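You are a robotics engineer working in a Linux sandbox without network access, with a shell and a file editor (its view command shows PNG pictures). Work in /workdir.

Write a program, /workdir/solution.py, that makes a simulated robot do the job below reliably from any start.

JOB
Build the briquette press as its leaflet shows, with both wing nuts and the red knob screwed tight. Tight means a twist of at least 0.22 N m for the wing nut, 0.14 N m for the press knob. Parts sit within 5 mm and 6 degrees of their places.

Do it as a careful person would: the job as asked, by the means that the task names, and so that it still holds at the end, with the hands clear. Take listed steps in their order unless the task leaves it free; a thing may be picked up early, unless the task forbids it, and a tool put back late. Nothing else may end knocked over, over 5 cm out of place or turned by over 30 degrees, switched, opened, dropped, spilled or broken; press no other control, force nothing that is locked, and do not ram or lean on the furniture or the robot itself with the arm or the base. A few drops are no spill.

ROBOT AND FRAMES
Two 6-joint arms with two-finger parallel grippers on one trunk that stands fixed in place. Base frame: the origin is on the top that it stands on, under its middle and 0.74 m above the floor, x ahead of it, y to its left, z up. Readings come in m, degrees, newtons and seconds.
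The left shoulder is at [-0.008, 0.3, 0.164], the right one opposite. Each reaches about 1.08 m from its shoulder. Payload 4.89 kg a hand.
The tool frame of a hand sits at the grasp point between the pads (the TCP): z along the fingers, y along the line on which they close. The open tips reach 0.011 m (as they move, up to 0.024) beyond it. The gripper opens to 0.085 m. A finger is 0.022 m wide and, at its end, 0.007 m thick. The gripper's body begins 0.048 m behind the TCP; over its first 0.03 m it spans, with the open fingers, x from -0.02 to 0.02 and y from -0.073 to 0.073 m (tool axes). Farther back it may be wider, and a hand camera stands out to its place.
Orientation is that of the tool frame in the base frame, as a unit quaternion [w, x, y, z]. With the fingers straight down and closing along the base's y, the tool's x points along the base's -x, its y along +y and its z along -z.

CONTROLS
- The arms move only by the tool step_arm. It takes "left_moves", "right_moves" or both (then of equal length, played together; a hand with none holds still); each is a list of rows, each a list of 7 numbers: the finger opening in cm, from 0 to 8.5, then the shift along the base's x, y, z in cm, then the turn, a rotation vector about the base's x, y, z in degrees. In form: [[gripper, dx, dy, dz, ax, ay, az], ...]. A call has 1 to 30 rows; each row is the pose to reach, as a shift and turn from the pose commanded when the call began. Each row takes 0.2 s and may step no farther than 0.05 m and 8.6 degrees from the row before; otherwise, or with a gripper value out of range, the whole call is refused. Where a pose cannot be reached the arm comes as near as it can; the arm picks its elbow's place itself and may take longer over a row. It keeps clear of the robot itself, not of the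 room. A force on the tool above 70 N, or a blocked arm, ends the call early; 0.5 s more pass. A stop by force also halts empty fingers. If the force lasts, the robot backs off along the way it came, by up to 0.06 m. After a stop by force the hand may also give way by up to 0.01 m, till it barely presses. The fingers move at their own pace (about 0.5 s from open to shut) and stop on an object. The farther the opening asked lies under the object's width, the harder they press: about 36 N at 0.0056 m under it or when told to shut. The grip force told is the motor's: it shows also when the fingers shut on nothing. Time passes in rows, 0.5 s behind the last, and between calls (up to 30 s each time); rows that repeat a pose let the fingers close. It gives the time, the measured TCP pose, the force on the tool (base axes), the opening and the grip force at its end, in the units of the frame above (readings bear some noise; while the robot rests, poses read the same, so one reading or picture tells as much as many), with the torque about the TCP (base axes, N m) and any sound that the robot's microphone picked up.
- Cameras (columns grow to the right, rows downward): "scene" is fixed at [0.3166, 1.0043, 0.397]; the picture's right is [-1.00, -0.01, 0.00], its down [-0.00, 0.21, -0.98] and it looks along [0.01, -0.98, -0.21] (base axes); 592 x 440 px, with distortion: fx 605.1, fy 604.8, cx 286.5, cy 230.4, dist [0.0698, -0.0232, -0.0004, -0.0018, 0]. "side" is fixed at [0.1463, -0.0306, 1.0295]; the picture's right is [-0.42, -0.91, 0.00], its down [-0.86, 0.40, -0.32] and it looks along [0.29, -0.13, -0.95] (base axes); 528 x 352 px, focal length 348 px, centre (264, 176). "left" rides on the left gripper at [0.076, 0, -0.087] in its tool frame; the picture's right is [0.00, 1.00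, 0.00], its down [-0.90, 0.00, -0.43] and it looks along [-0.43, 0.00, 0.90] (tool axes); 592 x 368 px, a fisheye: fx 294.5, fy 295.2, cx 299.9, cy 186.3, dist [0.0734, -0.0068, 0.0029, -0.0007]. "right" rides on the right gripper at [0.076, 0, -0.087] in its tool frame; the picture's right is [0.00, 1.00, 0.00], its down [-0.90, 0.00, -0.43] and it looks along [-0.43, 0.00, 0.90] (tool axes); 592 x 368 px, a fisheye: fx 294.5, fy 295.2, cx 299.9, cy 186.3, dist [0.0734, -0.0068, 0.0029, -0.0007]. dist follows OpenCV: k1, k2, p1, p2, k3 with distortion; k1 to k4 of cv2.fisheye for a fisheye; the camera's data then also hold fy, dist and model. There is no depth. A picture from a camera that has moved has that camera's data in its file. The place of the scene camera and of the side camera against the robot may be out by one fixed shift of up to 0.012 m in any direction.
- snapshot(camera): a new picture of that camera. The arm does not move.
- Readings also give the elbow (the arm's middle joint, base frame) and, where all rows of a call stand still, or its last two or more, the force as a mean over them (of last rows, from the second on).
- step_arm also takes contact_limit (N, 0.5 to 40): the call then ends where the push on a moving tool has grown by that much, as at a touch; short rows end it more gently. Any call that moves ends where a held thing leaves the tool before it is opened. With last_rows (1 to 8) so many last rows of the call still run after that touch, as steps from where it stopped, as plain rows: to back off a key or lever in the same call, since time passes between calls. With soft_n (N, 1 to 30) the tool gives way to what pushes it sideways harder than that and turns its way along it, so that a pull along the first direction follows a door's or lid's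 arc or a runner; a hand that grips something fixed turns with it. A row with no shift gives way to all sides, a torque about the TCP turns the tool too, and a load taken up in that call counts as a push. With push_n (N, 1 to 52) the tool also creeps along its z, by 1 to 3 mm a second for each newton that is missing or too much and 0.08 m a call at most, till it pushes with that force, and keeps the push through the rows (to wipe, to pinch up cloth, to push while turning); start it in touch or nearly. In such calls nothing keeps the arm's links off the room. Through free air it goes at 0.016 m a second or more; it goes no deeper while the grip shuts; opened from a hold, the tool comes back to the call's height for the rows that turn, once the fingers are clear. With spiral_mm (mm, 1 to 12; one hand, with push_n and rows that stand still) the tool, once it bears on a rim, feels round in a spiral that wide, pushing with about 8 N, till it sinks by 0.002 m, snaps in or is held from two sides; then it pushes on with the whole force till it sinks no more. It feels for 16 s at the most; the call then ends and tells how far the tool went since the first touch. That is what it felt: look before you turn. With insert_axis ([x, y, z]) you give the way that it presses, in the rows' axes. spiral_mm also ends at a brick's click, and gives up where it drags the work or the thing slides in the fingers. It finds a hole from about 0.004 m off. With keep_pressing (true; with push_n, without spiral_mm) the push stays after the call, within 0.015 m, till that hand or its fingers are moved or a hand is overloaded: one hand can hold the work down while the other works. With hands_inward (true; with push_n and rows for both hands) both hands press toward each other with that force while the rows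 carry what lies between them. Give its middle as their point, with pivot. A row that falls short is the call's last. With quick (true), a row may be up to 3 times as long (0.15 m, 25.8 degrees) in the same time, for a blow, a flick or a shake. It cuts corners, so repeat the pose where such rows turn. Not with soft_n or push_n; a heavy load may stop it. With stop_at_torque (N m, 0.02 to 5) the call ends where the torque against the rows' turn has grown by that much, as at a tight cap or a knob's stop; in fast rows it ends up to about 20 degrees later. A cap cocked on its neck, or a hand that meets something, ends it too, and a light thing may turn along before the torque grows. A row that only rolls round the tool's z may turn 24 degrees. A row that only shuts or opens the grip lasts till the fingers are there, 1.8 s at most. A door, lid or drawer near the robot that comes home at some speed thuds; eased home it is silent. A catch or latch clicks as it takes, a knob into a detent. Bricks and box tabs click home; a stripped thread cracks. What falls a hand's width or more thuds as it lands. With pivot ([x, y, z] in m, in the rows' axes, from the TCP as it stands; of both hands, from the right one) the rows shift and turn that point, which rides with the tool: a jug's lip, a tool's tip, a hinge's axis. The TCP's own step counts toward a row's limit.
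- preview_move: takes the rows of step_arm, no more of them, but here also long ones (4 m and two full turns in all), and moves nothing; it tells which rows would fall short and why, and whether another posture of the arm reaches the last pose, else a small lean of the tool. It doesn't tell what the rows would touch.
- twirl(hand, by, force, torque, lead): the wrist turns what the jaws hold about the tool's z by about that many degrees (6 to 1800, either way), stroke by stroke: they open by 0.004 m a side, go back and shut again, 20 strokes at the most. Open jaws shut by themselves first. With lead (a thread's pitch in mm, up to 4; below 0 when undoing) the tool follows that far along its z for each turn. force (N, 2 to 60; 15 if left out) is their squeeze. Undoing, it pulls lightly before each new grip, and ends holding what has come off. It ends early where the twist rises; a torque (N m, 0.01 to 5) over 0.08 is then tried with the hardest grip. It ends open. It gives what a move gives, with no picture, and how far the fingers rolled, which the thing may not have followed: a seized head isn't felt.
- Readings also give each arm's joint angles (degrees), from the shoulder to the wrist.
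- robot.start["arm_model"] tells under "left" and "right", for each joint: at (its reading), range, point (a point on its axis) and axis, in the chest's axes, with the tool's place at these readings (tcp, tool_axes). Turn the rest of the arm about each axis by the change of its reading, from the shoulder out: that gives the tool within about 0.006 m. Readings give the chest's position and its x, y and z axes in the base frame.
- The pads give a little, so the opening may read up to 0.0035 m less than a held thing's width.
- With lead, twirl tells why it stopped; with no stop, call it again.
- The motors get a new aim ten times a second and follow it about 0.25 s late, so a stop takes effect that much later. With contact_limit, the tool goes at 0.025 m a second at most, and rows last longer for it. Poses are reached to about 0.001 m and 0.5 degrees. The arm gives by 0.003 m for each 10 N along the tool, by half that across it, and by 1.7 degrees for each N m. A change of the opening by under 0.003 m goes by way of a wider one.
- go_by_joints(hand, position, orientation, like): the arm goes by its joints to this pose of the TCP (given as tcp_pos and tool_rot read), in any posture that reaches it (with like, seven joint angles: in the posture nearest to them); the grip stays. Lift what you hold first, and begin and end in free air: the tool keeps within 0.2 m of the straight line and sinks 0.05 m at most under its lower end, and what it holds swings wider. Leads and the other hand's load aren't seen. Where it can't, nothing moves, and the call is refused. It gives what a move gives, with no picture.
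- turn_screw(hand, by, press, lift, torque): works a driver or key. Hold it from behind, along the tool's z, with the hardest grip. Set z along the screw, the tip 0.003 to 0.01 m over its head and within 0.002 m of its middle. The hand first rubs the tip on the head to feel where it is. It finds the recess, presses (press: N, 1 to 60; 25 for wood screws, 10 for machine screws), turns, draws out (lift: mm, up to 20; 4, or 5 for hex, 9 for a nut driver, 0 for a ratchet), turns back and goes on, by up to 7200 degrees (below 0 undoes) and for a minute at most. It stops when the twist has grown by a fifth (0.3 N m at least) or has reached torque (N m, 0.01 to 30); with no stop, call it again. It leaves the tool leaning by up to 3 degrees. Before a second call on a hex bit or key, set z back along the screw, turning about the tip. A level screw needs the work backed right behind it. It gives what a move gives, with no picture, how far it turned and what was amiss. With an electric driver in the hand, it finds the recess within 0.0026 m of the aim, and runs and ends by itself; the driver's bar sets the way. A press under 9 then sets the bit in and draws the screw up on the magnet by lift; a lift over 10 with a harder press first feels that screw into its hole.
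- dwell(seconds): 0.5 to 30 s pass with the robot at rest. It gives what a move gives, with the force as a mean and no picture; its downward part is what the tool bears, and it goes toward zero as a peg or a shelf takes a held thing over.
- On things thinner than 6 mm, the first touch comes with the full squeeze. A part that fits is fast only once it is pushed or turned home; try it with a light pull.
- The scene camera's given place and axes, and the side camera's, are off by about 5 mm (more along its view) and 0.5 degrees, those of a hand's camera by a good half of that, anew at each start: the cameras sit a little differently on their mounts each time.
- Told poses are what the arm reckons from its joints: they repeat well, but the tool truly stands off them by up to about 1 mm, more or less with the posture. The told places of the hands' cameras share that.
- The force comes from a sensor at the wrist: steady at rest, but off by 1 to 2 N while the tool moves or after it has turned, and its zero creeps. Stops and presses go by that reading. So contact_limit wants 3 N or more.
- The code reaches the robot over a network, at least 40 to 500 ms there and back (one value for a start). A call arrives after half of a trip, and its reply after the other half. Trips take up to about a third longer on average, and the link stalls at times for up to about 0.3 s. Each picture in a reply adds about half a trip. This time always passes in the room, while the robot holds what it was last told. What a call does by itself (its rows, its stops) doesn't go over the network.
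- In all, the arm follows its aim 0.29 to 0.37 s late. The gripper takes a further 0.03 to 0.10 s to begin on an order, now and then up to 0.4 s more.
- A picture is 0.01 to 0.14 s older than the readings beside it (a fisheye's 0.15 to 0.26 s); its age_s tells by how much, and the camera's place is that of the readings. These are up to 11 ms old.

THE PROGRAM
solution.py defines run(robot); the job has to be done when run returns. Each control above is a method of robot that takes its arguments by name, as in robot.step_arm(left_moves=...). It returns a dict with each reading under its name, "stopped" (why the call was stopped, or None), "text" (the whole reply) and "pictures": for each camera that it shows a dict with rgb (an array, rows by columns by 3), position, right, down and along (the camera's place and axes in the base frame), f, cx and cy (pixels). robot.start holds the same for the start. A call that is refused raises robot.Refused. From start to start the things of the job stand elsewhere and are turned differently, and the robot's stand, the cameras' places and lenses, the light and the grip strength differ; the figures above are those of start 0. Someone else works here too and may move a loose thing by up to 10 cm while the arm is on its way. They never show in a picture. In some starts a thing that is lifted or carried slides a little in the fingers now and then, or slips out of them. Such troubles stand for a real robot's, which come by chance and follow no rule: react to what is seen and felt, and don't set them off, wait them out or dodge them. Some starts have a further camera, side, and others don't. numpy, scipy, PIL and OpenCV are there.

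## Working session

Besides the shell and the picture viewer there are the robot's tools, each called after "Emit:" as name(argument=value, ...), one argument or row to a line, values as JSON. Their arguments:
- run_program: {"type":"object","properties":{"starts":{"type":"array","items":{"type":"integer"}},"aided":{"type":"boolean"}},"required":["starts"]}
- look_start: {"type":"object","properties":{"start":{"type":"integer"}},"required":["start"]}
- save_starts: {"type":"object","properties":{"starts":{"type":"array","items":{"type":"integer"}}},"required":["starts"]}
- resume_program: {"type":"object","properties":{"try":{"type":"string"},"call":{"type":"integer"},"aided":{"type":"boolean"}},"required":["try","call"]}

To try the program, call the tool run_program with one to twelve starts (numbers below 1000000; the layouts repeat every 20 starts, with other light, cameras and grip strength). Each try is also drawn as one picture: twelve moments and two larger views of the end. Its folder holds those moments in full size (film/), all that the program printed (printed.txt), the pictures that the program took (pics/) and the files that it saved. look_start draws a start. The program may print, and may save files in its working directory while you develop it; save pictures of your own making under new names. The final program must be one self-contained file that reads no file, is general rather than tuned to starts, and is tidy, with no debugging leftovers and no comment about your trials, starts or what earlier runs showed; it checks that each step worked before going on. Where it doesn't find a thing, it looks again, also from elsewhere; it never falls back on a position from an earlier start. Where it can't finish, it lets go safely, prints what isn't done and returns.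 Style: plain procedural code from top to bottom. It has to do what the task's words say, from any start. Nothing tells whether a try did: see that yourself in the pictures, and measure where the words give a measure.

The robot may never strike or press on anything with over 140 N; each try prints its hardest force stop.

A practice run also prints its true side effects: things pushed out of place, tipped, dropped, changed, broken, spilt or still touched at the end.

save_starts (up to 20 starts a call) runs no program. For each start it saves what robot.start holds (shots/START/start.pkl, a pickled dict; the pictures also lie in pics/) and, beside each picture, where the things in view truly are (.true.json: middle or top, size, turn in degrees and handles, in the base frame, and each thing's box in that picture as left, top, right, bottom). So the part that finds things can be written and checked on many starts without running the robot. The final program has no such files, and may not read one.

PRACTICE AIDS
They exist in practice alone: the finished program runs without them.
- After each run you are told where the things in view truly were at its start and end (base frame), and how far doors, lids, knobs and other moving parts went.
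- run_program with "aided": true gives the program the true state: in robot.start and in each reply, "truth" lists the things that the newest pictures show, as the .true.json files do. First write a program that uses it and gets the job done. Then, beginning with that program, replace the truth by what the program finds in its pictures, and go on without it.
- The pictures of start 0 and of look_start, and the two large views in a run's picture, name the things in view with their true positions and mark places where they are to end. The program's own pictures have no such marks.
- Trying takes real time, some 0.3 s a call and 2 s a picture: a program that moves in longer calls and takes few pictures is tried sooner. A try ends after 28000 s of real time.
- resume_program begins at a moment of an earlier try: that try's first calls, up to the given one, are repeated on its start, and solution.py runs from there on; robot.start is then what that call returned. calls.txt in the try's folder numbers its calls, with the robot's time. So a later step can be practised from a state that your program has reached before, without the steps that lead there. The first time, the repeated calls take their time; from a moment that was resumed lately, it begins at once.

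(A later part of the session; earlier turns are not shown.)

```bash
cd /workdir && grep -B3 -A7 "left the" runs/012_start16/log.txt | cut -c1-190; for s in 0 6 14 16; do echo $s; grep -h "in hand" runs/012_start$s/log.txt | cut -c1-120 | head -11; done
```

```text
[86 193]   seen 1.22 [ 0.1  0.2  0.   0.   0.  -0. ] truth-est [1.2 0.6 0.8] tilt 0
[88 199]   down -0.3  [-0.3, -0.2, 0.0]
[89 201] picked True w 35.7
[90 205]    ! step_arm stopped in row 12 (right hand): the held thing left the tool; the commanded pose is now th {'heard': 'thud'}
[98 222]   base True 1.09 [-0.2  0.1 -0.1]
[98 222]   stock 3 cpu 1 {} []
[98 222] PICK disc [293.5  49.4   0. ] tilt 0 lean 0 cost 5.2 w 36
[101 229]   seen 1.22 [0.1 0.1 0.  0.  0.  0. ] truth-est [0.5 1.5 0.8] tilt 0
[103 235]   down 0.3  [0.2, 0.0, -0.1]
[104 237] picked True w 35.7
[106 242]   in hand 0.84 [-1.3  0.4  0.5 -0.  -1.2 -0. ] truth-est [ 0.4 -0.3  1.7] tilt 0
--
[127 286]   seen 1.22 [0.4 0.2 0.  0.  0.  0. ] truth-est [1.  0.5 0.8] tilt 0
[129 292]   down 0.2  [0.1, 0.3, 0.2]
[130 294] picked True w 35.7
[131 297]    ! step_arm stopped in row 9 (right hand): the held thing left the tool; the commanded pose is now the {}
[140 318]   base True 1.11 [-0.4 -0.  -0. ]
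[140 318]   stock 3 cpu 1 {} []
[140 318] PICK disc [136.5  69.9   0. ] tilt 0 lean 0 cost 5.1 w 36
[143 323]   seen 1.22 [-0.1  0.3  0.   0.   0.   0. ] truth-est [0.6 0.8 0.8] tilt 0
[145 330]   down -0.2  [0.4, -0.1, -0.1]
[146 331] picked True w 34.8
[148 336]   in hand 0.72 [-1.1  0.2  1.2  0.  -1.1 -0. ] truth-est [-0.2 -0.7  1.9] tilt 0
--
[163 371]   seen 0.97 [-0.5  0.5  0.   0.   0.   0. ] truth-est [1.1 0.6 0.5] tilt 0
[165 376]   down -0.0  [0.0, 0.2, -0.2]
[166 378] picked True w 40.0
[167 381]    ! step_arm stopped in row 7 (right hand): the held thing left the tool; the commanded pose is now the {}
[175 399]   base True 1.09 [-0.5 -0.2 -0. ]
[175 399]   stock 3 cpu 1 {} []
[175 399] PICK pipe [414.3 174.2   0. ] tilt 0 lean 0 cost 0.3 w 41
[178 404]   seen 0.94 [-0.3  0.3  0.   0.   0.  -0. ] truth-est [1.  0.5 0.5] tilt 0
[180 409]   down -0.1  [0.1, 0.1, 0.0]
[181 411] picked True w 40.9
[183 416]   in hand 1.05 [-0.3  0.3 -0.5 -0.  -0.2  0. ] truth-est [ 0.5  0.9 -0.5] tilt 0
0
[30 62]   in hand 0.97 [-0.1 -0.5  0.3 -0.   0.  -0. ] truth-est [ 1.1  0.5 -0.4] tilt 0
[44 82]   in hand 1.17 [ 0.4 -0.8  0.1 -0.   0.4 -0. ] truth-est [ 0.5  0.7 -0. ] tilt 0
[58 101]   in hand 0.97 [ 0.3 -0.3  0.2  0.   0.6 -0. ] truth-est [ 0.6  0.7 -0.3] tilt 0
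[71 124]   in hand 0.42 [-1.3  0.1  0.5  0.  -0.9 -0. ] truth-est [-0.1  0.5  1.2] tilt 0
[84 148]   in hand 0.43 [-1.3 -0.1  1.   0.  -0.9  0. ] truth-est [ 0.1 -0.3  1.7] tilt 0
[97 172]   in hand 1.07 [-1.  -0.6  0.8 -0.  -0.7  0. ] truth-est [-0.5  1.3  1.4] tilt 0
[110 194]   in hand 1.09 [-0.3 -0.4 -0.6  0.  -0.3  0. ] truth-est [-0.   0.5 -0.8] tilt 0
[123 216]   in hand 0.99 [-0.8 -0.8 -0.8  0.  -0.4  0. ] truth-est [ 0.3  0.7 -0.8] tilt 1
[136 236]   in hand 1.09 [-0.1 -0.4 -0.5  0.   0.   0. ] truth-est [-0.   0.4 -0.4] tilt 0
[149 259]   in hand 1.21 [ 0.2 -0.2  0.4 -0.   0.5  0. ] truth-est [0.8 0.3 0.6] tilt 0
[169 299]   in hand 1.18 [-0.1  0.8 -0.1  0.   0.3 -0. ] truth-est [ 1.1  2.7 -0.3] tilt 0
6
[30 63]   in hand 1.00 [ 1.6  0.3  0.5 -0.   0.8 -0. ] truth-est [-0.1 -0.6  1.2] tilt 1
[44 85]   in hand 0.93 [ 0.1  0.5 -0.  -0.   0.4 -0. ] truth-est [-0.5 -1.2 -0.3] tilt 0
[58 108]   in hand 0.86 [ 0.1  0.4 -0.1 -0.  -0.   0. ] truth-est [-0.4  0.2  0.1] tilt 0
[71 132]   in hand 0.68 [-6.2  0.3  6.6  0.  -3.7 -0. ] truth-est [-5.  -3.4  7.9] tilt 0
[76 139]   in hand 0.95 [ 3.9  0.8 -6.3 -0.  -3.8 -0. ] truth-est [-1.4 -2.1  1.9] tilt 2
[93 170]   in hand 0.88 [-1.3  0.4  0.6 -0.  -1.   0. ] truth-est [-1.4 -1.7  1.8] tilt 0
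14
[30 68]   in hand 0.93 [-0.1 -0.1  0.1  0.   0.4  0. ] truth-est [-0.7 -0.  -0. ] tilt 0
[44 92]   in hand 0.93 [ 0.4 -0.5  0.4  0.   0.3  0. ] truth-est [-0.4 -0.1  0.7] tilt 0
[58 115]   in hand 0.75 [ 0.6  0.1  0.2 -0.   0.6  0. ] truth-est [-0.8 -0.1  1. ] tilt 0
[71 143]   in hand 0.45 [-1.2 -0.7  0.6  0.  -0.5  0. ] truth-est [-0.3 -0.8  1.6] tilt 0
[84 170]   in hand 0.37 [-0.9 -0.4 -0.   0.  -0.5  0. ] truth-est [-0.2 -0.5  1.2] tilt 0
[97 197]   in hand 0.21 [-0.9 -0.4 -0.   0.  -0.2 -0. ] truth-est [-0.6 -1.2  1.1] tilt 0
[110 222]   in hand 1.01 [-0.5 -1.  -0.1 -0.  -0.1  0. ] truth-est [ 0.1 -0.7  0.1] tilt 0
[123 248]   in hand 1.04 [-0.5 -0.4  0.  -0.  -0.1 -0. ] truth-est [-0.3 -0.3 -0.3] tilt 0
[136 274]   in hand 1.01 [-0.1 -0.9  0.1 -0.  -0.1  0. ] truth-est [-0.3 -0.2 -0.2] tilt 0
[149 300]   in hand 1.15 [ 0.1 -0.6  0.1  0.   0.8 -0. ] truth-est [-0.3  1.5  0.5] tilt 0
[169 349]   in hand 1.15 [ 0.1 -0.8 -0.1 -0.   0.5  0. ] truth-est [0.1 1.2 0.1] tilt 0
16
[50 129]   in hand 1.13 [ 0.6 -0.7  0.1  0.   0.3  0. ] truth-est [ 0.8  0.9 -0.4] tilt 0
[64 154]   in hand 1.16 [ 0.1 -0.4 -0.1 -0.   0.5  0. ] truth-est [0.8 1.3 0.1] tilt 0
[78 179]   in hand 1.19 [ 1.4 -0.  -4.4 -0.  -1.5 -0. ] truth-est [ 3.7  0.9 -4.2] tilt 0
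[106 242]   in hand 0.84 [-1.3  0.4  0.5 -0.  -1.2 -0. ] truth-est [ 0.4 -0.3  1.7] tilt 0
[119 270]   in hand 0.96 [-3.9 -0.1  4.1  0.  -4.2 -0. ] truth-est [-1.6 -1.9  5.4] tilt 0
[148 336]   in hand 0.72 [-1.1  0.2  1.2  0.  -1.1 -0. ] truth-est [-0.2 -0.7  1.9] tilt 0
[153 343]   in hand 0.78 [-0.7 -0.   0.4 -0.  -1.2 -0. ] truth-est [-0.  -0.7  3. ] tilt 0
[183 416]   in hand 1.05 [-0.3  0.3 -0.5 -0.  -0.2  0. ] truth-est [ 0.5  0.9 -0.5] tilt 0
[196 443]   in hand 1.04 [-0.6  0.5  4.7 -0.   0.3  0. ] truth-est [0.8 0.3 0.7] tilt 0
[209 468]   in hand 1.10 [ 0.3 -0.  -0.3  0.  -0.1  0. ] truth-est [ 0.6  0.9 -0.6] tilt 0
[222 495]   in hand 1.15 [ 0.3  1.   0.1 -0.   0.6 -0. ] truth-est [0.6 2.  0.4] tilt 0
```

```bash
cd /workdir && ls && wc -l src/* && cat build.sh && cat src/1_geometry.py
```

```text
ba.py
build.sh
cam.py
col.py
dev.py
exp.py
layouts.py
lib0.py
meas.pkl
meas.py
pics
runs
sheet.py
shots
solution.py
src
start0
t_bar.py
t_close.py
t_noise.py
t_pipe.py
t_plan.py
t_shelf.py
t_shelf2.py
t_show.py
t_survey.py
t_wing.py
tail.py
v
z2.py
zoom.py
  262 src/1_geometry.py
  343 src/2_seeing.py
  114 src/3_room.py
  147 src/4_planning.py
  205 src/5_moving.py
  166 src/6_handling.py
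   82 src/7_job.py
 1319 total
#!/bin/sh
cd /workdir; cat src/[1-8]_*.py > solution.py; [ "$1" = final ] || cat ${1:-tail.py} >> solution.py; python -c "import ast;ast.parse(open('solution.py').read())"
"""Builds the briquette press in the order of its leaflet.

The hand cameras find the parts by colour and outline. Each part is looked at again before it
is gripped, while it is held over its place, and after it has been let go.
Poses are 4 x 4 matrices in the base frame. Lengths are in metres and angles in degrees;
the shape tables alone are in millimetres.
"""
from itertools import islice, product

import cv2
import numpy as np
from numpy.linalg import inv, norm
from scipy.spatial import cKDTree
from scipy.spatial.transform import Rotation

MM = 0.001
UP = np.array([0.0, 0.0, 1.0])


# ---------------------------------------------------------------- poses

def shift(x=0.0, y=0.0, z=0.0):
    pose = np.eye(4)
    pose[:3, 3] = x, y, z
    return pose


def turn(x=0.0, y=0.0, z=0.0):
    """The turn by a rotation vector."""
    pose = np.eye(4)
    pose[:3, :3] = cv2.Rodrigues(np.radians([x, y, z]).astype(float))[0]
    return pose


def turn_about(point, vector):
    return shift(*point) @ turn(*vector) @ shift(*-np.asarray(point))


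def turn_between(first, second):
    """The rotation vector that takes the first pose to the second."""
    return Rotation.from_matrix(second[:3, :3] @ first[:3, :3].T).as_rotvec(degrees=True)


def apply(pose, points):
    return np.asarray(points) @ pose[:3, :3].T + pose[:3, 3]


def wrap(angle):
    return (angle + 180) % 360 - 180


def lean_of(direction):
    """The rotation vector that takes the vertical to this direction."""
    axis = np.cross(UP, direction)
    return axis / max(norm(axis), 1e-9) * np.degrees(np.arctan2(norm(axis), direction[2]))


def tilt_of(pose):
    return np.degrees(np.arccos(np.clip(pose[2, 2], -1, 1)))


def yaw_of(pose):
    """The turn about the vertical that is left when the pose's lean is taken out."""
    level = turn(*-lean_of(pose[:3, 2])) @ pose
    return np.degrees(np.arctan2(level[1, 0], level[0, 0]))


# ---------------------------------------------------------------- solids

def circle(centre, radius, spacing):
    """Points on a level circle, and its tangents there."""
    angles = np.linspace(0, 2 * np.pi, max(12, int(2 * np.pi * radius / spacing)), endpoint=False)
    outward = np.c_[np.cos(angles), np.sin(angles), 0 * angles]
    return centre + radius * outward, np.cross(UP, outward)


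def segment(start, end, spacing):
    """Points inside a straight edge, and its tangents there."""
    along = np.subtract(end, start)
    count = max(2, int(norm(along) / spacing))
    shares = (np.arange(count)[:, None] + 1) / (count + 1)
    return start + shares * along, np.tile(along / norm(along), (count, 1))


def cylinder(radius, bottom, top, x=0, rims=(True, True)):
    """An upright cylinder; rims tells whether its lower and upper rim show as edges."""
    radius, bottom, top, x = radius * MM, bottom * MM, top * MM, x * MM
    levels = np.linspace(bottom, top, 2 + int((top - bottom) / 0.008))
    return {"radius": radius, "x": x, "axis": 2, "span": (bottom, top),
            "planes": np.array([[0, 0, -1, -bottom], [0, 0, 1, top]]),
            "edges": [circle([x, 0, z], radius, 0.003) for z, shows in zip((bottom, top), rims) if shows],
            "skin": np.vstack([circle([x, 0, z], radius, 0.008)[0] for z in levels])}


def prism(corners, half_width, y=0):
    """A convex outline in x and z, drawn out along y."""
    corners = np.array(corners) * MM
    span = (y - half_width) * MM, (y + half_width) * MM
    planes, edges, skin = [[0, -1, 0, -span[0]], [0, 1, 0, span[1]]], [], []
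    for first, second in zip(corners, np.roll(corners, -1, axis=0)):
        normal = np.array([second[1] - first[1], first[0] - second[0]]) / norm(second - first)
        normal *= np.sign(normal @ (first - corners.mean(axis=0)))
        planes.append([normal[0], 0, normal[1], normal @ first])
        edges.append(segment([first[0], span[0], first[1]], [first[0], span[1], first[1]], 0.004))
        edges += [segment([first[0], side, first[1]], [second[0], side, second[1]], 0.005) for side in span]
        skin += [[x, side, z]
                 for x, z in np.linspace(first, second, 1 + int(norm(second - first) / 0.007), endpoint=False)
                 for side in np.linspace(*span, 2 + min(int(half_width / 4), 10))]
    return {"axis": 1, "span": span, "planes": np.array(planes), "edges": edges, "skin": np.array(skin)}


def box(half_length, half_width, bottom, top, x=0, y=0):
    left, right = x - half_length, x + half_length
    return prism([(left, bottom), (right, bottom), (right, top), (left, top)], half_width, y)


def mirrored(corners, half_width):
    return [prism([(side * x, z) for x, z in corners], half_width) for side in (1, -1)]


def distance_to_solids(solids, points):
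    """Signed distance of points, given in the solids' own frame."""
    nearest = np.full(points.shape[:-1], np.inf)
    for solid in solids:
        if "radius" in solid:
            across = np.hypot(points[..., 0] - solid["x"], points[..., 1]) - solid["radius"]
        else:
            across = (points @ solid["planes"][2:, :3].T - solid["planes"][2:, 3]).max(axis=-1)
        coordinate = points[..., solid["axis"]]
        along = np.maximum(solid["span"][0] - coordinate, coordinate - solid["span"][1])
        outside = np.hypot(np.maximum(across, 0), np.maximum(along, 0))
        nearest = np.minimum(nearest, outside + np.minimum(np.maximum(across, along), 0))
    return nearest


def blocks_sight(solid, points, eye):
    """Which of the lines from the points to the eye pass through the solid."""
    graze = 0.0003
    rays = eye - points
    rates = rays @ solid["planes"][:, :3].T + 1e-12
    crossings = (solid["planes"][:, 3] - graze - points @ solid["planes"][:, :3].T) / rates
    enter = np.where(rates < 0, crossings, 0).max(axis=1, initial=0)
    leave = np.where(rates > 0, crossings, 1).min(axis=1, initial=1)
    if "radius" in solid:
        offsets = points[:, :2] - [solid["x"], 0]
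        squares = (rays[:, :2] ** 2).sum(axis=1) + 1e-12
        closest = -(offsets * rays[:, :2]).sum(axis=1) / squares
        excess = ((offsets ** 2).sum(axis=1) - (solid["radius"] - graze) ** 2) / squares
        half_chord = np.sqrt(np.maximum(closest ** 2 - excess, 0))
        enter, leave = np.maximum(enter, closest - half_chord), np.minimum(leave, closest + half_chord)
    return enter < leave


def is_inside(form, points):
    inside = distance_to_solids(form["solids"], points) < 0
    for x, radius, _, dark in form["holes"]:
        if not dark:
            inside &= np.hypot(points[..., 0] - x * MM, points[..., 1]) > radius * MM
    return inside


def shape(solids, colour=None, holes=()):
    """Solids with what is needed to see and avoid them. A hole is (x, radius, z, dark inside)."""
    skin = np.vstack([solid["skin"] for solid in solids])
    low, high = skin.min(axis=0), skin.max(axis=0)
    form = {"solids": solids, "colour": colour, "holes": holes, "skin": skin,
            "round": all("radius" in solid for solid in solids),
            "middle": (low + high) / 2, "reach": norm(high - low) / 2}
    if colour:
        axes = [np.linspace(a + 1.5 * MM, b - 1.5 * MM, 9) for a, b in zip(low, high)]
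        grid = np.stack(np.meshgrid(*axes), axis=-1).reshape(-1, 3)
        form["core"] = grid[is_inside(form, grid)]
    return form


# Each shape stands on its origin, with its length along x.
BORES = (-64, 0, 64)
POSTS = (-114, 114)
SLOTS = (-44, 0, 44)
WING = [(8, 4), (15, 7), (20.5, 18), (19, 24.5), (13.5, 25), (10, 21), (7, 12)]
LEAFLET = [(4, 68), (220, 68), (220, 350), (150, 350)]
SHAPES = {
    "base": shape([box(135, 42, 0, 24)] + [cylinder(9, 24, 89, x) for x in POSTS]
                  + [cylinder(3.9, 89, 108, x) for x in POSTS], "green", [(x, 5.5, 24, True) for x in BORES]),
    "pin": shape([cylinder(5, 4, 96, rims=(True, False)), cylinder(3, 0, 100, rims=(False, True))], "grey"),
    "disc": shape([cylinder(18, 0, 14), cylinder(7, 14, 14.4, rims=(False, False))], "white", [(0, 5.5, 14.4, True)]),
    "pipe": shape([cylinder(20.5, 0, 75, rims=(True, False))], "grey", [(0, 18.6, 75, True)]),
    "plate": shape([box(132, 29, 0, 10)], "blue",
                   [(x, 21.7, 10, False) for x in BORES] + [(x, 5, 10, False) for x in POSTS]),
    "nut": shape([cylinder(9, 0, 13)] + mirrored(WING, 2.5), "brass", [(0, 3.8, 13, True)]),
    "plunger": shape([cylinder(17, 0, 100), cylinder(6, 100, 108, rims=(True, False)),
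                      cylinder(3.5, 108, 112, rims=(False, False))], "beech"),
    "bar": shape([box(88, 18, 0, 22), cylinder(3.9, 22, 31)], "mahogany"),
    "knob": shape([cylinder(11, 0, 18), cylinder(21, 18, 30), cylinder(15, 30, 35.5, rims=(False, False)),
                   cylinder(8, 35.5, 39, rims=(False, False))], "red"),
    "rack": shape([box(65, 22, 0, 35)], "pine"),
    "rest": shape([box(92, 7, 0, 12)] + [box(6, 38, 0, 12, x) for x in (-92, 92)]),
    "shelf": shape([box(110, 800, 54, 68, x=110), {**prism(LEAFLET, 800), "edges": []}]),
}


def distance_to(thing, points):
    return distance_to_solids(thing["shape"]["solids"], apply(inv(thing["pose"]), points))


def middle_of(thing):
    return apply(thing["pose"], thing["shape"]["middle"])


def skin_of(thing):
    return apply(thing["pose"], thing["shape"]["skin"])


def new_thing(kind, pose):
    return {"kind": kind, "shape": SHAPES[kind], "pose": pose, "seated": kind == "base"}


def resting(kind, roll=0, height=0.0):
    """The pose of a part that is rolled about its x axis and rests at this height."""
    pose = turn(x=roll) @ shift(z=-SHAPES[kind]["middle"][2])
    return shift(z=height - apply(pose, SHAPES[kind]["skin"])[:, 2].min()) @ pose


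def move_all(things, motion):
    for thing in things:
        thing["pose"] = motion @ thing["pose"]


def of_kind(things, kind):
    return [thing for thing in things if thing["kind"] == kind]


def without(things, *left_out):
    return [thing for thing in things if not any(thing is other for other in left_out)]


# ---------------------------------------------------------------- the hand's own shape

DOWN = turn(y=180)
HAND_FRAME = DOWN @ turn(z=90)
HAND_SHAPES = {}
FINGER_SOLIDS = 8


def tip_length(opening):
    """How far the fingertips reach beyond the TCP: they swing forward as they close."""
    return np.sqrt(0.057 ** 2 - (opening / 2 - 0.0052) ** 2) - 0.0323


def hand_at(tool, opening):
    """The gripper and its camera, as a thing."""
    gap = round(opening / MM)
    if gap not in HAND_SHAPES:
        pad, tip = gap / 2, -tip_length(gap * MM) / MM
        HAND_SHAPES[gap] = shape(
            mirrored([(pad, tip), (pad + 7.5, tip), (pad + 7.5, tip + 38), (pad, tip + 38)], 11)
            + mirrored([(pad + 7, tip + 8), (pad + 14, tip + 18), (pad + 17, tip + 40), (pad + 7, tip + 40)], 8)
            + mirrored([(pad + 1, tip + 39), (pad + 14, tip + 37), (pad + 31, tip + 45), (pad / 5 + 64, 70),
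                        (pad / 5 + 62, 92), (7, 80)], 14)
            + mirrored([(pad + 1, tip + 41), (pad + 13, tip + 38), (pad + 15, tip + 48), (20, 80), (7, 76)], 19.5)
            + [box(30, 20, 48, 78), cylinder(44, 76, 150), box(25, 32, 78, 125, y=72)])
    return {"kind": "hand", "shape": HAND_SHAPES[gap], "pose": tool @ HAND_FRAME}
```

```bash
cd /workdir && cat src/2_seeing.py
```

```text
# ---------------------------------------------------------------- pictures

# Ranges of hue, saturation and lightness, as logarithms relative to the bench's own colour.
COLOURS = {
    "bench": ((-0.09, 0.08), (-0.22, 0.25), (-1.5, 1.0)),
    "green": ((0.5, 9.0), (-9.0, -0.2), (-2.0, 2.0)),
    "blue": ((-0.6, 0.4), (-9.0, -0.95), (-2.0, 2.0)),
    "red": ((-9.0, -0.55), (-0.3, 9.0), (-3.0, 2.0)),
    "brass": ((0.33, 9.0), (-0.15, 9.0), (-2.0, 2.0)),
    "beech": ((0.06, 0.33), (0.08, 0.7), (-1.5, 1.0)),
    "pine": ((0.05, 0.3), (-0.25, 0.3), (-1.0, 1.0)),
    "mahogany": ((-0.5, -0.09), (0.05, 0.9), (-2.0, 0.5)),
    "grey": ((-0.25, 0.25), (-0.95, -0.15), (-3.0, 2.0)),
    "white": ((-0.2, 0.2), (-0.9, -0.25), (0.2, 2.0)),
}
# The share of a part's outline that usually shows as edges, where that is less than most of it.
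USUAL_EDGES = {"pin": 0.6, "nut": 0.55, "plunger": 0.7}
LIKELY, SURE = 0.6, 0.85


def make_view(picture, mount, hand):
    """A hand camera's picture with its colours put relative to the bench."""
    rgb = picture["rgb"].astype(np.float32) + 4
    red, green, blue = cv2.split(np.log(cv2.GaussianBlur(rgb, (0, 0), 0.8)))
    warm, yellow = red - green, green - blue
    wood = (warm > 0.13) & (warm < 0.45) & (yellow > 0.15) & (yellow < 0.55) & (green > np.log(45))
    if wood.sum() < 500:
        wood[:] = True
    bench = [np.median(channel[wood]) for channel in (warm, yellow, green)]
    warm, yellow = warm - bench[0], yellow - bench[1]
    rgb /= np.exp([bench[2] + bench[0], bench[2], bench[2] - bench[1]])
    detail = rgb @ np.float32([[1 / 3, 1.5, 0], [1 / 3, -1.5, 1.5], [1 / 3, 0, -1.5]])
    detail = np.dstack([cv2.GaussianBlur(detail[..., k], (0, 0), blur) for k, blur in enumerate((0.6, 1.0, 1.0))])
    told = shift(*picture["position"])
    axes = np.column_stack([picture["right"], picture["down"], picture["along"]])
    told[:3, :3] = Rotation.from_matrix(axes).as_matrix()
    view = {"told": told, "camera": told @ mount, "hand": hand, "dist": picture["dist"],
            "focal": np.array([picture["f"], picture["fy"]]),
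            "centre": np.array([picture["cx"], picture["cy"]]) - 0.5,
            "tones": np.dstack([yellow - 1.15 * warm, yellow + warm, green - bench[2]]),
            "detail": detail, "masks": {}, "levels": {}}
    beside_fingers = np.ones(green.shape, np.float32)
    for solid in hand["shape"]["solids"][:FINGER_SOLIDS]:
        pixels = project(view, apply(hand["pose"], solid["skin"]))
        cv2.fillConvexPoly(beside_fingers, cv2.convexHull(pixels.astype(np.int32)), 0)
    view["open"] = cv2.erode(beside_fingers, np.ones((21, 21), np.uint8))
    return view


def project(view, points):
    local = (points - view["camera"][:3, 3]) @ view["camera"][:3, :3]
    off_axis = np.hypot(local[..., 0], local[..., 1]) + 1e-12
    angle = np.arctan2(off_axis, local[..., 2])
    bent = angle * np.polyval([*view["dist"][3::-1], 1], angle * angle)
    return view["centre"] + view["focal"] * local[..., :2] * (bent / off_axis)[..., None]


def in_frame(view, pixels):
    height, width = view["tones"].shape[:2]
    return (pixels[..., 0] > 3) & (pixels[..., 0] < width - 4) & (pixels[..., 1] > 3) & (pixels[..., 1] < height - 4)


def sample(image, pixels, method=cv2.INTER_LINEAR):
    return cv2.remap(image, pixels.astype(np.float32), None, method, borderMode=cv2.BORDER_REPLICATE)


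def colour_mask(view, colour):
    if colour not in view["masks"]:
        low, high = np.array(COLOURS[colour]).T
        view["masks"][colour] = ((view["tones"] > low) & (view["tones"] < high)).all(axis=2).astype(np.float32)
    return view["masks"][colour]


def in_sight(view, points, things):
    """Which points lie in the picture with neither the fingers nor one of the things before them."""
    eye = view["camera"][:3, 3]
    seen = in_frame(view, project(view, points))
    rays = (points - eye) / norm(points - eye, axis=1, keepdims=True)
    for thing in [view["hand"]] + things:
        offset = middle_of(thing) - eye
        close = np.flatnonzero(seen & (offset @ offset - (rays @ offset) ** 2 < thing["shape"]["reach"] ** 2))
        if len(close):
            to_thing = inv(thing["pose"])
            local, local_eye = apply(to_thing, points[close]), apply(to_thing, eye)
            for solid in thing["shape"]["solids"][:FINGER_SOLIDS]:
                seen[close] &= ~blocks_sight(solid, local, local_eye)
    return seen


# ---------------------------------------------------------------- fitting outlines

def outline(thing, view, others):
    """The visible edge points of a thing, their tangents, and which of them bound a dark hole."""
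    eye = apply(inv(thing["pose"]), view["camera"][:3, 3])
    edges = []
    for solid in thing["shape"]["solids"]:
        edges += [(*edge, False) for edge in solid["edges"]]
        bottom, top = solid["span"]
        if "radius" in solid and top - bottom > 0.006:
            bearing = np.arctan2(eye[1], eye[0] - solid["x"])
            spread = np.arccos(min(1, solid["radius"] / np.hypot(eye[1], eye[0] - solid["x"])))
            for angle in (bearing - spread, bearing + spread) if spread else ():
                x, y = solid["x"] + solid["radius"] * np.cos(angle), solid["radius"] * np.sin(angle)
                edges.append((*segment([x, y, bottom], [x, y, top], 0.004), False))
    for x, radius, z, dark in thing["shape"]["holes"]:
        edges.append((*circle([x * MM, 0, z * MM], radius * MM, 0.003), dark))
    points = apply(thing["pose"], np.vstack([edge[0] for edge in edges]))
    tangents = np.vstack([edge[1] for edge in edges]) @ thing["pose"][:3, :3].T
    dark = np.concatenate([np.full(len(edge[0]), edge[2]) for edge in edges])
    seen = in_sight(view, points, [thing] + without(others, thing))
    return points[seen], tangents[seen], dark[seen]


def picture_normals(view, points, tangents):
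    pixels = project(view, points)
    along = project(view, points + 1e-4 * tangents) - pixels
    along /= norm(along, axis=-1, keepdims=True) + 1e-12
    return pixels, along[..., ::-1] * [1, -1]


def match_edges(thing, view, others, reach):
    """Seeks the picture's edge within reach pixels of each point of the outline.

    Gives the points, how many pixels off the edges lie, how strong they are, and by how many
    pixels each point moves towards its edge per metre along x, y and z.
    """
    points, tangents, dark = outline(thing, view, others)
    if not len(points):
        return points, np.zeros(0), np.zeros(0), points
    pixels, normals = picture_normals(view, points, tangents)
    steps = np.arange(-reach - 1, reach + 1.01, 0.5)
    lines = pixels[:, None] + normals[:, None] * steps[:, None]
    aside = (normals[:, ::-1] * [1, -1])[:, None]
    profiles = np.mean([sample(view["detail"], lines + k * aside, cv2.INTER_CUBIC) for k in (-1.2, 0, 1.2)], axis=0)
    slopes, steps = profiles[:, 2:] - profiles[:, :-2], steps[2:-2]
    contrast = norm(slopes, axis=2)
    contrast[dark] *= slopes[dark][..., 0] < 0
    before, here, after = contrast[:, :-2], contrast[:, 1:-1], contrast[:, 2:]
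    peaks = here * ((here >= before) & (here > after))
    best = np.arange(len(points)), np.argmax(np.sqrt(peaks) * np.exp(-0.7 * (steps / reach) ** 2), axis=1)
    between = (before[best] - after[best]) / (before[best] - 2 * here[best] + after[best] - 1e-9)
    gains = [((project(view, points + step) - pixels) * normals).sum(axis=1) for step in 1e-4 * np.eye(3)]
    return points, steps[best[1]] + 0.25 * np.clip(between, -1, 1), peaks[best], np.column_stack(gains) / 1e-4


def motion_gains(points, gains, pose):
    """Pixels moved per metre along, and per degree about, the axes of the pose."""
    turning = np.radians(np.cross(points - pose[:3, 3], gains))
    return np.hstack([gains @ pose[:3, :3], turning @ pose[:3, :3]])


def nudge(motion):
    return shift(*motion[:3]) @ turn(*motion[3:])


# How far a fit may be expected to move a thing: along x, y, z, then about x, y, z.
STANDING = np.array([0.003, 0.003, 0, 0, 0, 3])
FREE = np.array([0.003, 0.003, 0.003, 3, 3, 3])
FIXED = np.zeros(6)
CAMERA_PLAY = np.array([0.001, 0.001, 0.001, 0.1, 0.1, 0.1])


def fit(groups, views, others, play=STANDING, reaches=(4, 3, 2), axes=np.eye(4), camera_play=FIXED):
    """Moves each group of things as one, and if asked the camera on its mount, till the
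    outlines lie on the pictures' edges."""
    motions = np.zeros((len(groups) + 1, 6))
    everything = sum(groups, []) + without(others, *sum(groups, []))
    for reach in reaches:
        normal_matrix, pull = np.eye(motions.size), -motions.ravel()
        pivots = [shift(*middle_of(group[0]) - axes[:3, 3]) @ axes for group in groups]
        for index, group in enumerate(groups):
            columns = np.r_[6 * index:6 * index + 6, motions.size - 6:motions.size]
            for thing, view in product(group, views):
                points, offsets, contrast, gains = match_edges(thing, view, everything, reach)
                weights = np.clip(contrast / 0.05, 0, 1) ** 2 / (1 + (3 * offsets / reach) ** 2)
                rows = np.hstack([motion_gains(points, gains, pivots[index]) * play,
                                  -motion_gains(points, gains, view["camera"]) * camera_play])
                normal_matrix[np.ix_(columns, columns)] += rows.T @ (rows * weights[:, None])
                pull[columns] += rows.T @ (weights * offsets)
        steps = np.linalg.solve(normal_matrix, pull).reshape(-1, 6)
        motions += steps
        for group, pivot, step in zip(groups, pivots, steps):
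            move_all(group, pivot @ nudge(step * play) @ inv(pivot))
        for view in views:
            view["camera"] = view["camera"] @ nudge(steps[-1] * camera_play)


def edge_shares(thing, views, others, motions):
    """For each small motion of a thing, the share of its outline that then lies along edges."""
    total, count = np.zeros(len(motions)), 2
    for view in views:
        points, tangents, _ = outline(thing, view, others)
        if len(points):
            every = 1 + len(points) * len(motions) * len(views) // 200000
            moved = points[::every] @ motions[:, :3, :3].transpose(0, 2, 1) + motions[:, None, :3, 3]
            pixels, normals = project(view, moved), picture_normals(view, points, tangents)[1][::every]
            normals *= max(1.2, MM * view["focal"][0] / norm(middle_of(thing) - view["camera"][:3, 3]))
            across, along = [norm(sample(view["detail"], pixels + step) - sample(view["detail"], pixels - step), axis=2)
                             for step in (normals, normals[:, ::-1] * [1, -1])]
            total += every * np.clip((across - 2 * along - 0.015) / 0.05, 0, 1).sum(axis=1)
            count += every * len(normals)
    return total / count


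def best_slide(thing, views, others, axes=np.eye(4), span=0.009, turns=3):
    """The slide in the x-y plane of the axes, with a turn about their z, that brings the
    thing's outline onto the most edges."""
    pivot = shift(*middle_of(thing) - axes[:3, 3]) @ axes
    angles = np.arange(-turns, turns + 1) * np.degrees(0.0018 / thing["shape"]["reach"])
    if thing["shape"]["round"] and abs(thing["pose"][:3, 2] @ axes[:3, 2]) > 0.99:
        angles = [0]
    steps = np.arange(-span, span + 1e-6, 0.0015)
    slides = np.array([shift(x, y) for x, y in product(steps, steps)])
    motions = pivot @ np.vstack([slides @ turn(z=angle) for angle in angles]) @ inv(pivot)
    return motions[edge_shares(thing, views, others, motions).argmax()]


def colour_share(thing, views, others):
    """The share of a thing's visible body that has its colour, and in how many views it shows."""
    coloured = []
    core = apply(thing["pose"], thing["shape"]["core"])
    for view in views:
        pixels = project(view, core[in_sight(view, core, without(others, thing))]).round().astype(int)
        coloured += list(colour_mask(view, thing["shape"]["colour"])[pixels[:, 1], pixels[:, 0]])
    return sum(coloured) / (len(coloured) + 2), len(coloured) / len(core)


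def likeness(thing, views, others):
    """How well the pictures agree that the thing is where it is thought to be; about 1 if it is."""
    edges = edge_shares(thing, views, others, np.eye(4)[None])[0] / USUAL_EDGES.get(thing["kind"], 0.8)
    return edges * min(1, colour_share(thing, views, others)[0] / 0.5)


def pin_down(thing, views, others):
    """Corrects the pose of a thing that is within a centimetre of it; tells whether it is there."""
    thing["pose"] = best_slide(thing, views, others) @ thing["pose"]
    fit([[thing]], views, others, FREE if tilt_of(thing["pose"]) > 5 and len(views) > 2 else STANDING)
    return likeness(thing, views, others) > LIKELY


# ---------------------------------------------------------------- searching the bench

CELL = 0.003
AREA = np.stack(np.meshgrid(np.arange(0.0, 0.66, CELL), np.arange(-0.58, 0.36, CELL), indexing="ij"), axis=-1)
LEVELS = np.arange(0.005, 0.22, 0.008)


def area_at(height):
    return np.dstack([AREA, np.full(AREA.shape[:2], height)])


def colour_votes(views, colour, height):
    """For each cell of the area, the share of the views that see this colour at this height."""
    votes, voters = 0, 0.3
    for view in views:
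        if height not in view["levels"]:
            pixels = project(view, area_at(height)).astype(np.float32)
            view["levels"][height] = pixels, in_frame(view, pixels) & (sample(view["open"], pixels) > 0.5)
        pixels, valid = view["levels"][height]
        votes, voters = votes + valid * sample(colour_mask(view, colour), pixels), voters + valid
    return (votes / voters).astype(np.float32)


def candidates(kind, views, stance, others):
    """Poses of a part in this stance, the likeliest first: its colour fills it and ends around it."""
    form = SHAPES[kind]
    yaws = np.arange(0, 360, 4 if form["reach"] > 0.065 else 10)
    if abs(stance[2, 2]) > 0.99:
        yaws = yaws[yaws < (1 if form["round"] else 180)]
    heights = apply(stance, form["core"])[:, 2]
    levels = LEVELS[(LEVELS > heights.min() - MM) & (LEVELS < heights.max() + MM)][::-1]
    levels = levels[::1 + len(levels) // 6]
    votes = [colour_votes(views, form["colour"], level) ** 2 for level in levels]
    half = int(form["reach"] / CELL) + 5
    offsets = CELL * np.arange(-half, half + 1)
    grid = np.stack(np.meshgrid(offsets, offsets, levels, indexing="ij"), axis=-1)
    weights = levels - levels.min() + 0.02
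    scores = []
    for yaw in yaws:
        local = apply(inv(turn(z=yaw) @ stance), grid)
        inside = weights * is_inside(form, local)
        around = weights * (abs(distance_to_solids(form["solids"], local) - 0.007) < 0.005)
        kernel = inside / (inside.sum() + 1e-9) - around / around.sum()
        scores.append(sum(cv2.filter2D(vote, -1, kernel[..., k], borderType=cv2.BORDER_REPLICATE)
                          for k, vote in enumerate(votes)))
    score, best_yaw = np.max(scores, axis=0), np.argmax(scores, axis=0)
    for shelf in of_kind(others, "shelf"):
        score[distance_to(shelf, area_at(0.07)) < 0] *= 0.3
    while score.max() > 0.08:
        cell = np.unravel_index(score.argmax(), score.shape)
        yield shift(*AREA[cell]) @ turn(z=yaws[best_yaw[cell]]) @ stance
        score[norm(AREA - AREA[cell], axis=2) < max(0.02, form["reach"] / 3)] = 0


def overlaps(thing, others):
    core = apply(thing["pose"], thing["shape"]["core"])
    return any(is_inside(other["shape"], apply(inv(other["pose"]), core)).mean() > 0.3 for other in others)


def find(kind, count, views, others, stances):
    """Up to count parts of a kind in the views, apart from the things that are already known."""
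    rated = []
    for stance in stances:
        guesses = (new_thing(kind, pose) for pose in candidates(kind, views, stance, others))
        for thing in islice((guess for guess in guesses if not overlaps(guess, others)), 30):
            sure = [other for rating, other in rated if rating > SURE]
            if len(sure) == count:
                return sure
            if pin_down(thing, views, others + sure) and not overlaps(thing, sure):
                rated.append((likeness(thing, views, others + sure), thing))
    found = []
    for _, thing in sorted(rated, key=lambda entry: -entry[0]):
        if len(found) < count and not overlaps(thing, others + found):
            found.append(thing)
    return found


def find_shelf(views):
    """The shelf behind the parts, sought just before the leaflet that stands on it."""
    paper = (colour_votes(views, "white", 0.068) > 0.55).astype(np.uint8)
    paper = cv2.morphologyEx(paper, cv2.MORPH_OPEN, np.ones((1, 25), np.uint8))
    columns = np.flatnonzero(paper.any(axis=0))
    if len(columns) < 60:
        return []
    shelf = new_thing("shelf", shift(np.median(AREA[paper.argmax(axis=0)[columns], columns, 0]) - 0.01))
    slides = np.array([shift(x * MM) for x in range(-9, 10)])
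    move_all([shelf], slides[edge_shares(shelf, views, [], slides).argmax()])
    return [shelf]


def find_clutter(views, things):
    """Where no view shows bare bench and no known thing stands, something low is taken to lie."""
    covered = cv2.morphologyEx((colour_votes(views, "bench", LEVELS[0]) < 0.1).astype(np.uint8),
                               cv2.MORPH_OPEN, np.ones((3, 3), np.uint8))
    heights = np.minimum(0.04, 2.5 * CELL * cv2.distanceTransform(covered, cv2.DIST_L2, 3))
    tops = np.dstack([AREA, heights])[::2, ::2][covered[::2, ::2] > 0]
    for thing in things:
        tops = tops[distance_to(thing, tops * [1, 1, 0] + 0.012 * UP) > 0.012]
    tops = tops[sum(in_sight(view, tops * [1, 1, 0], things) for view in views) >= 2]
    form = {"solids": [], "holes": (), "skin": np.vstack([tops, tops * [1, 1, 0.3]]), "middle": np.zeros(3), "reach": 1}
    return {"kind": "clutter", "shape": form, "pose": np.eye(4), "seated": False}
```

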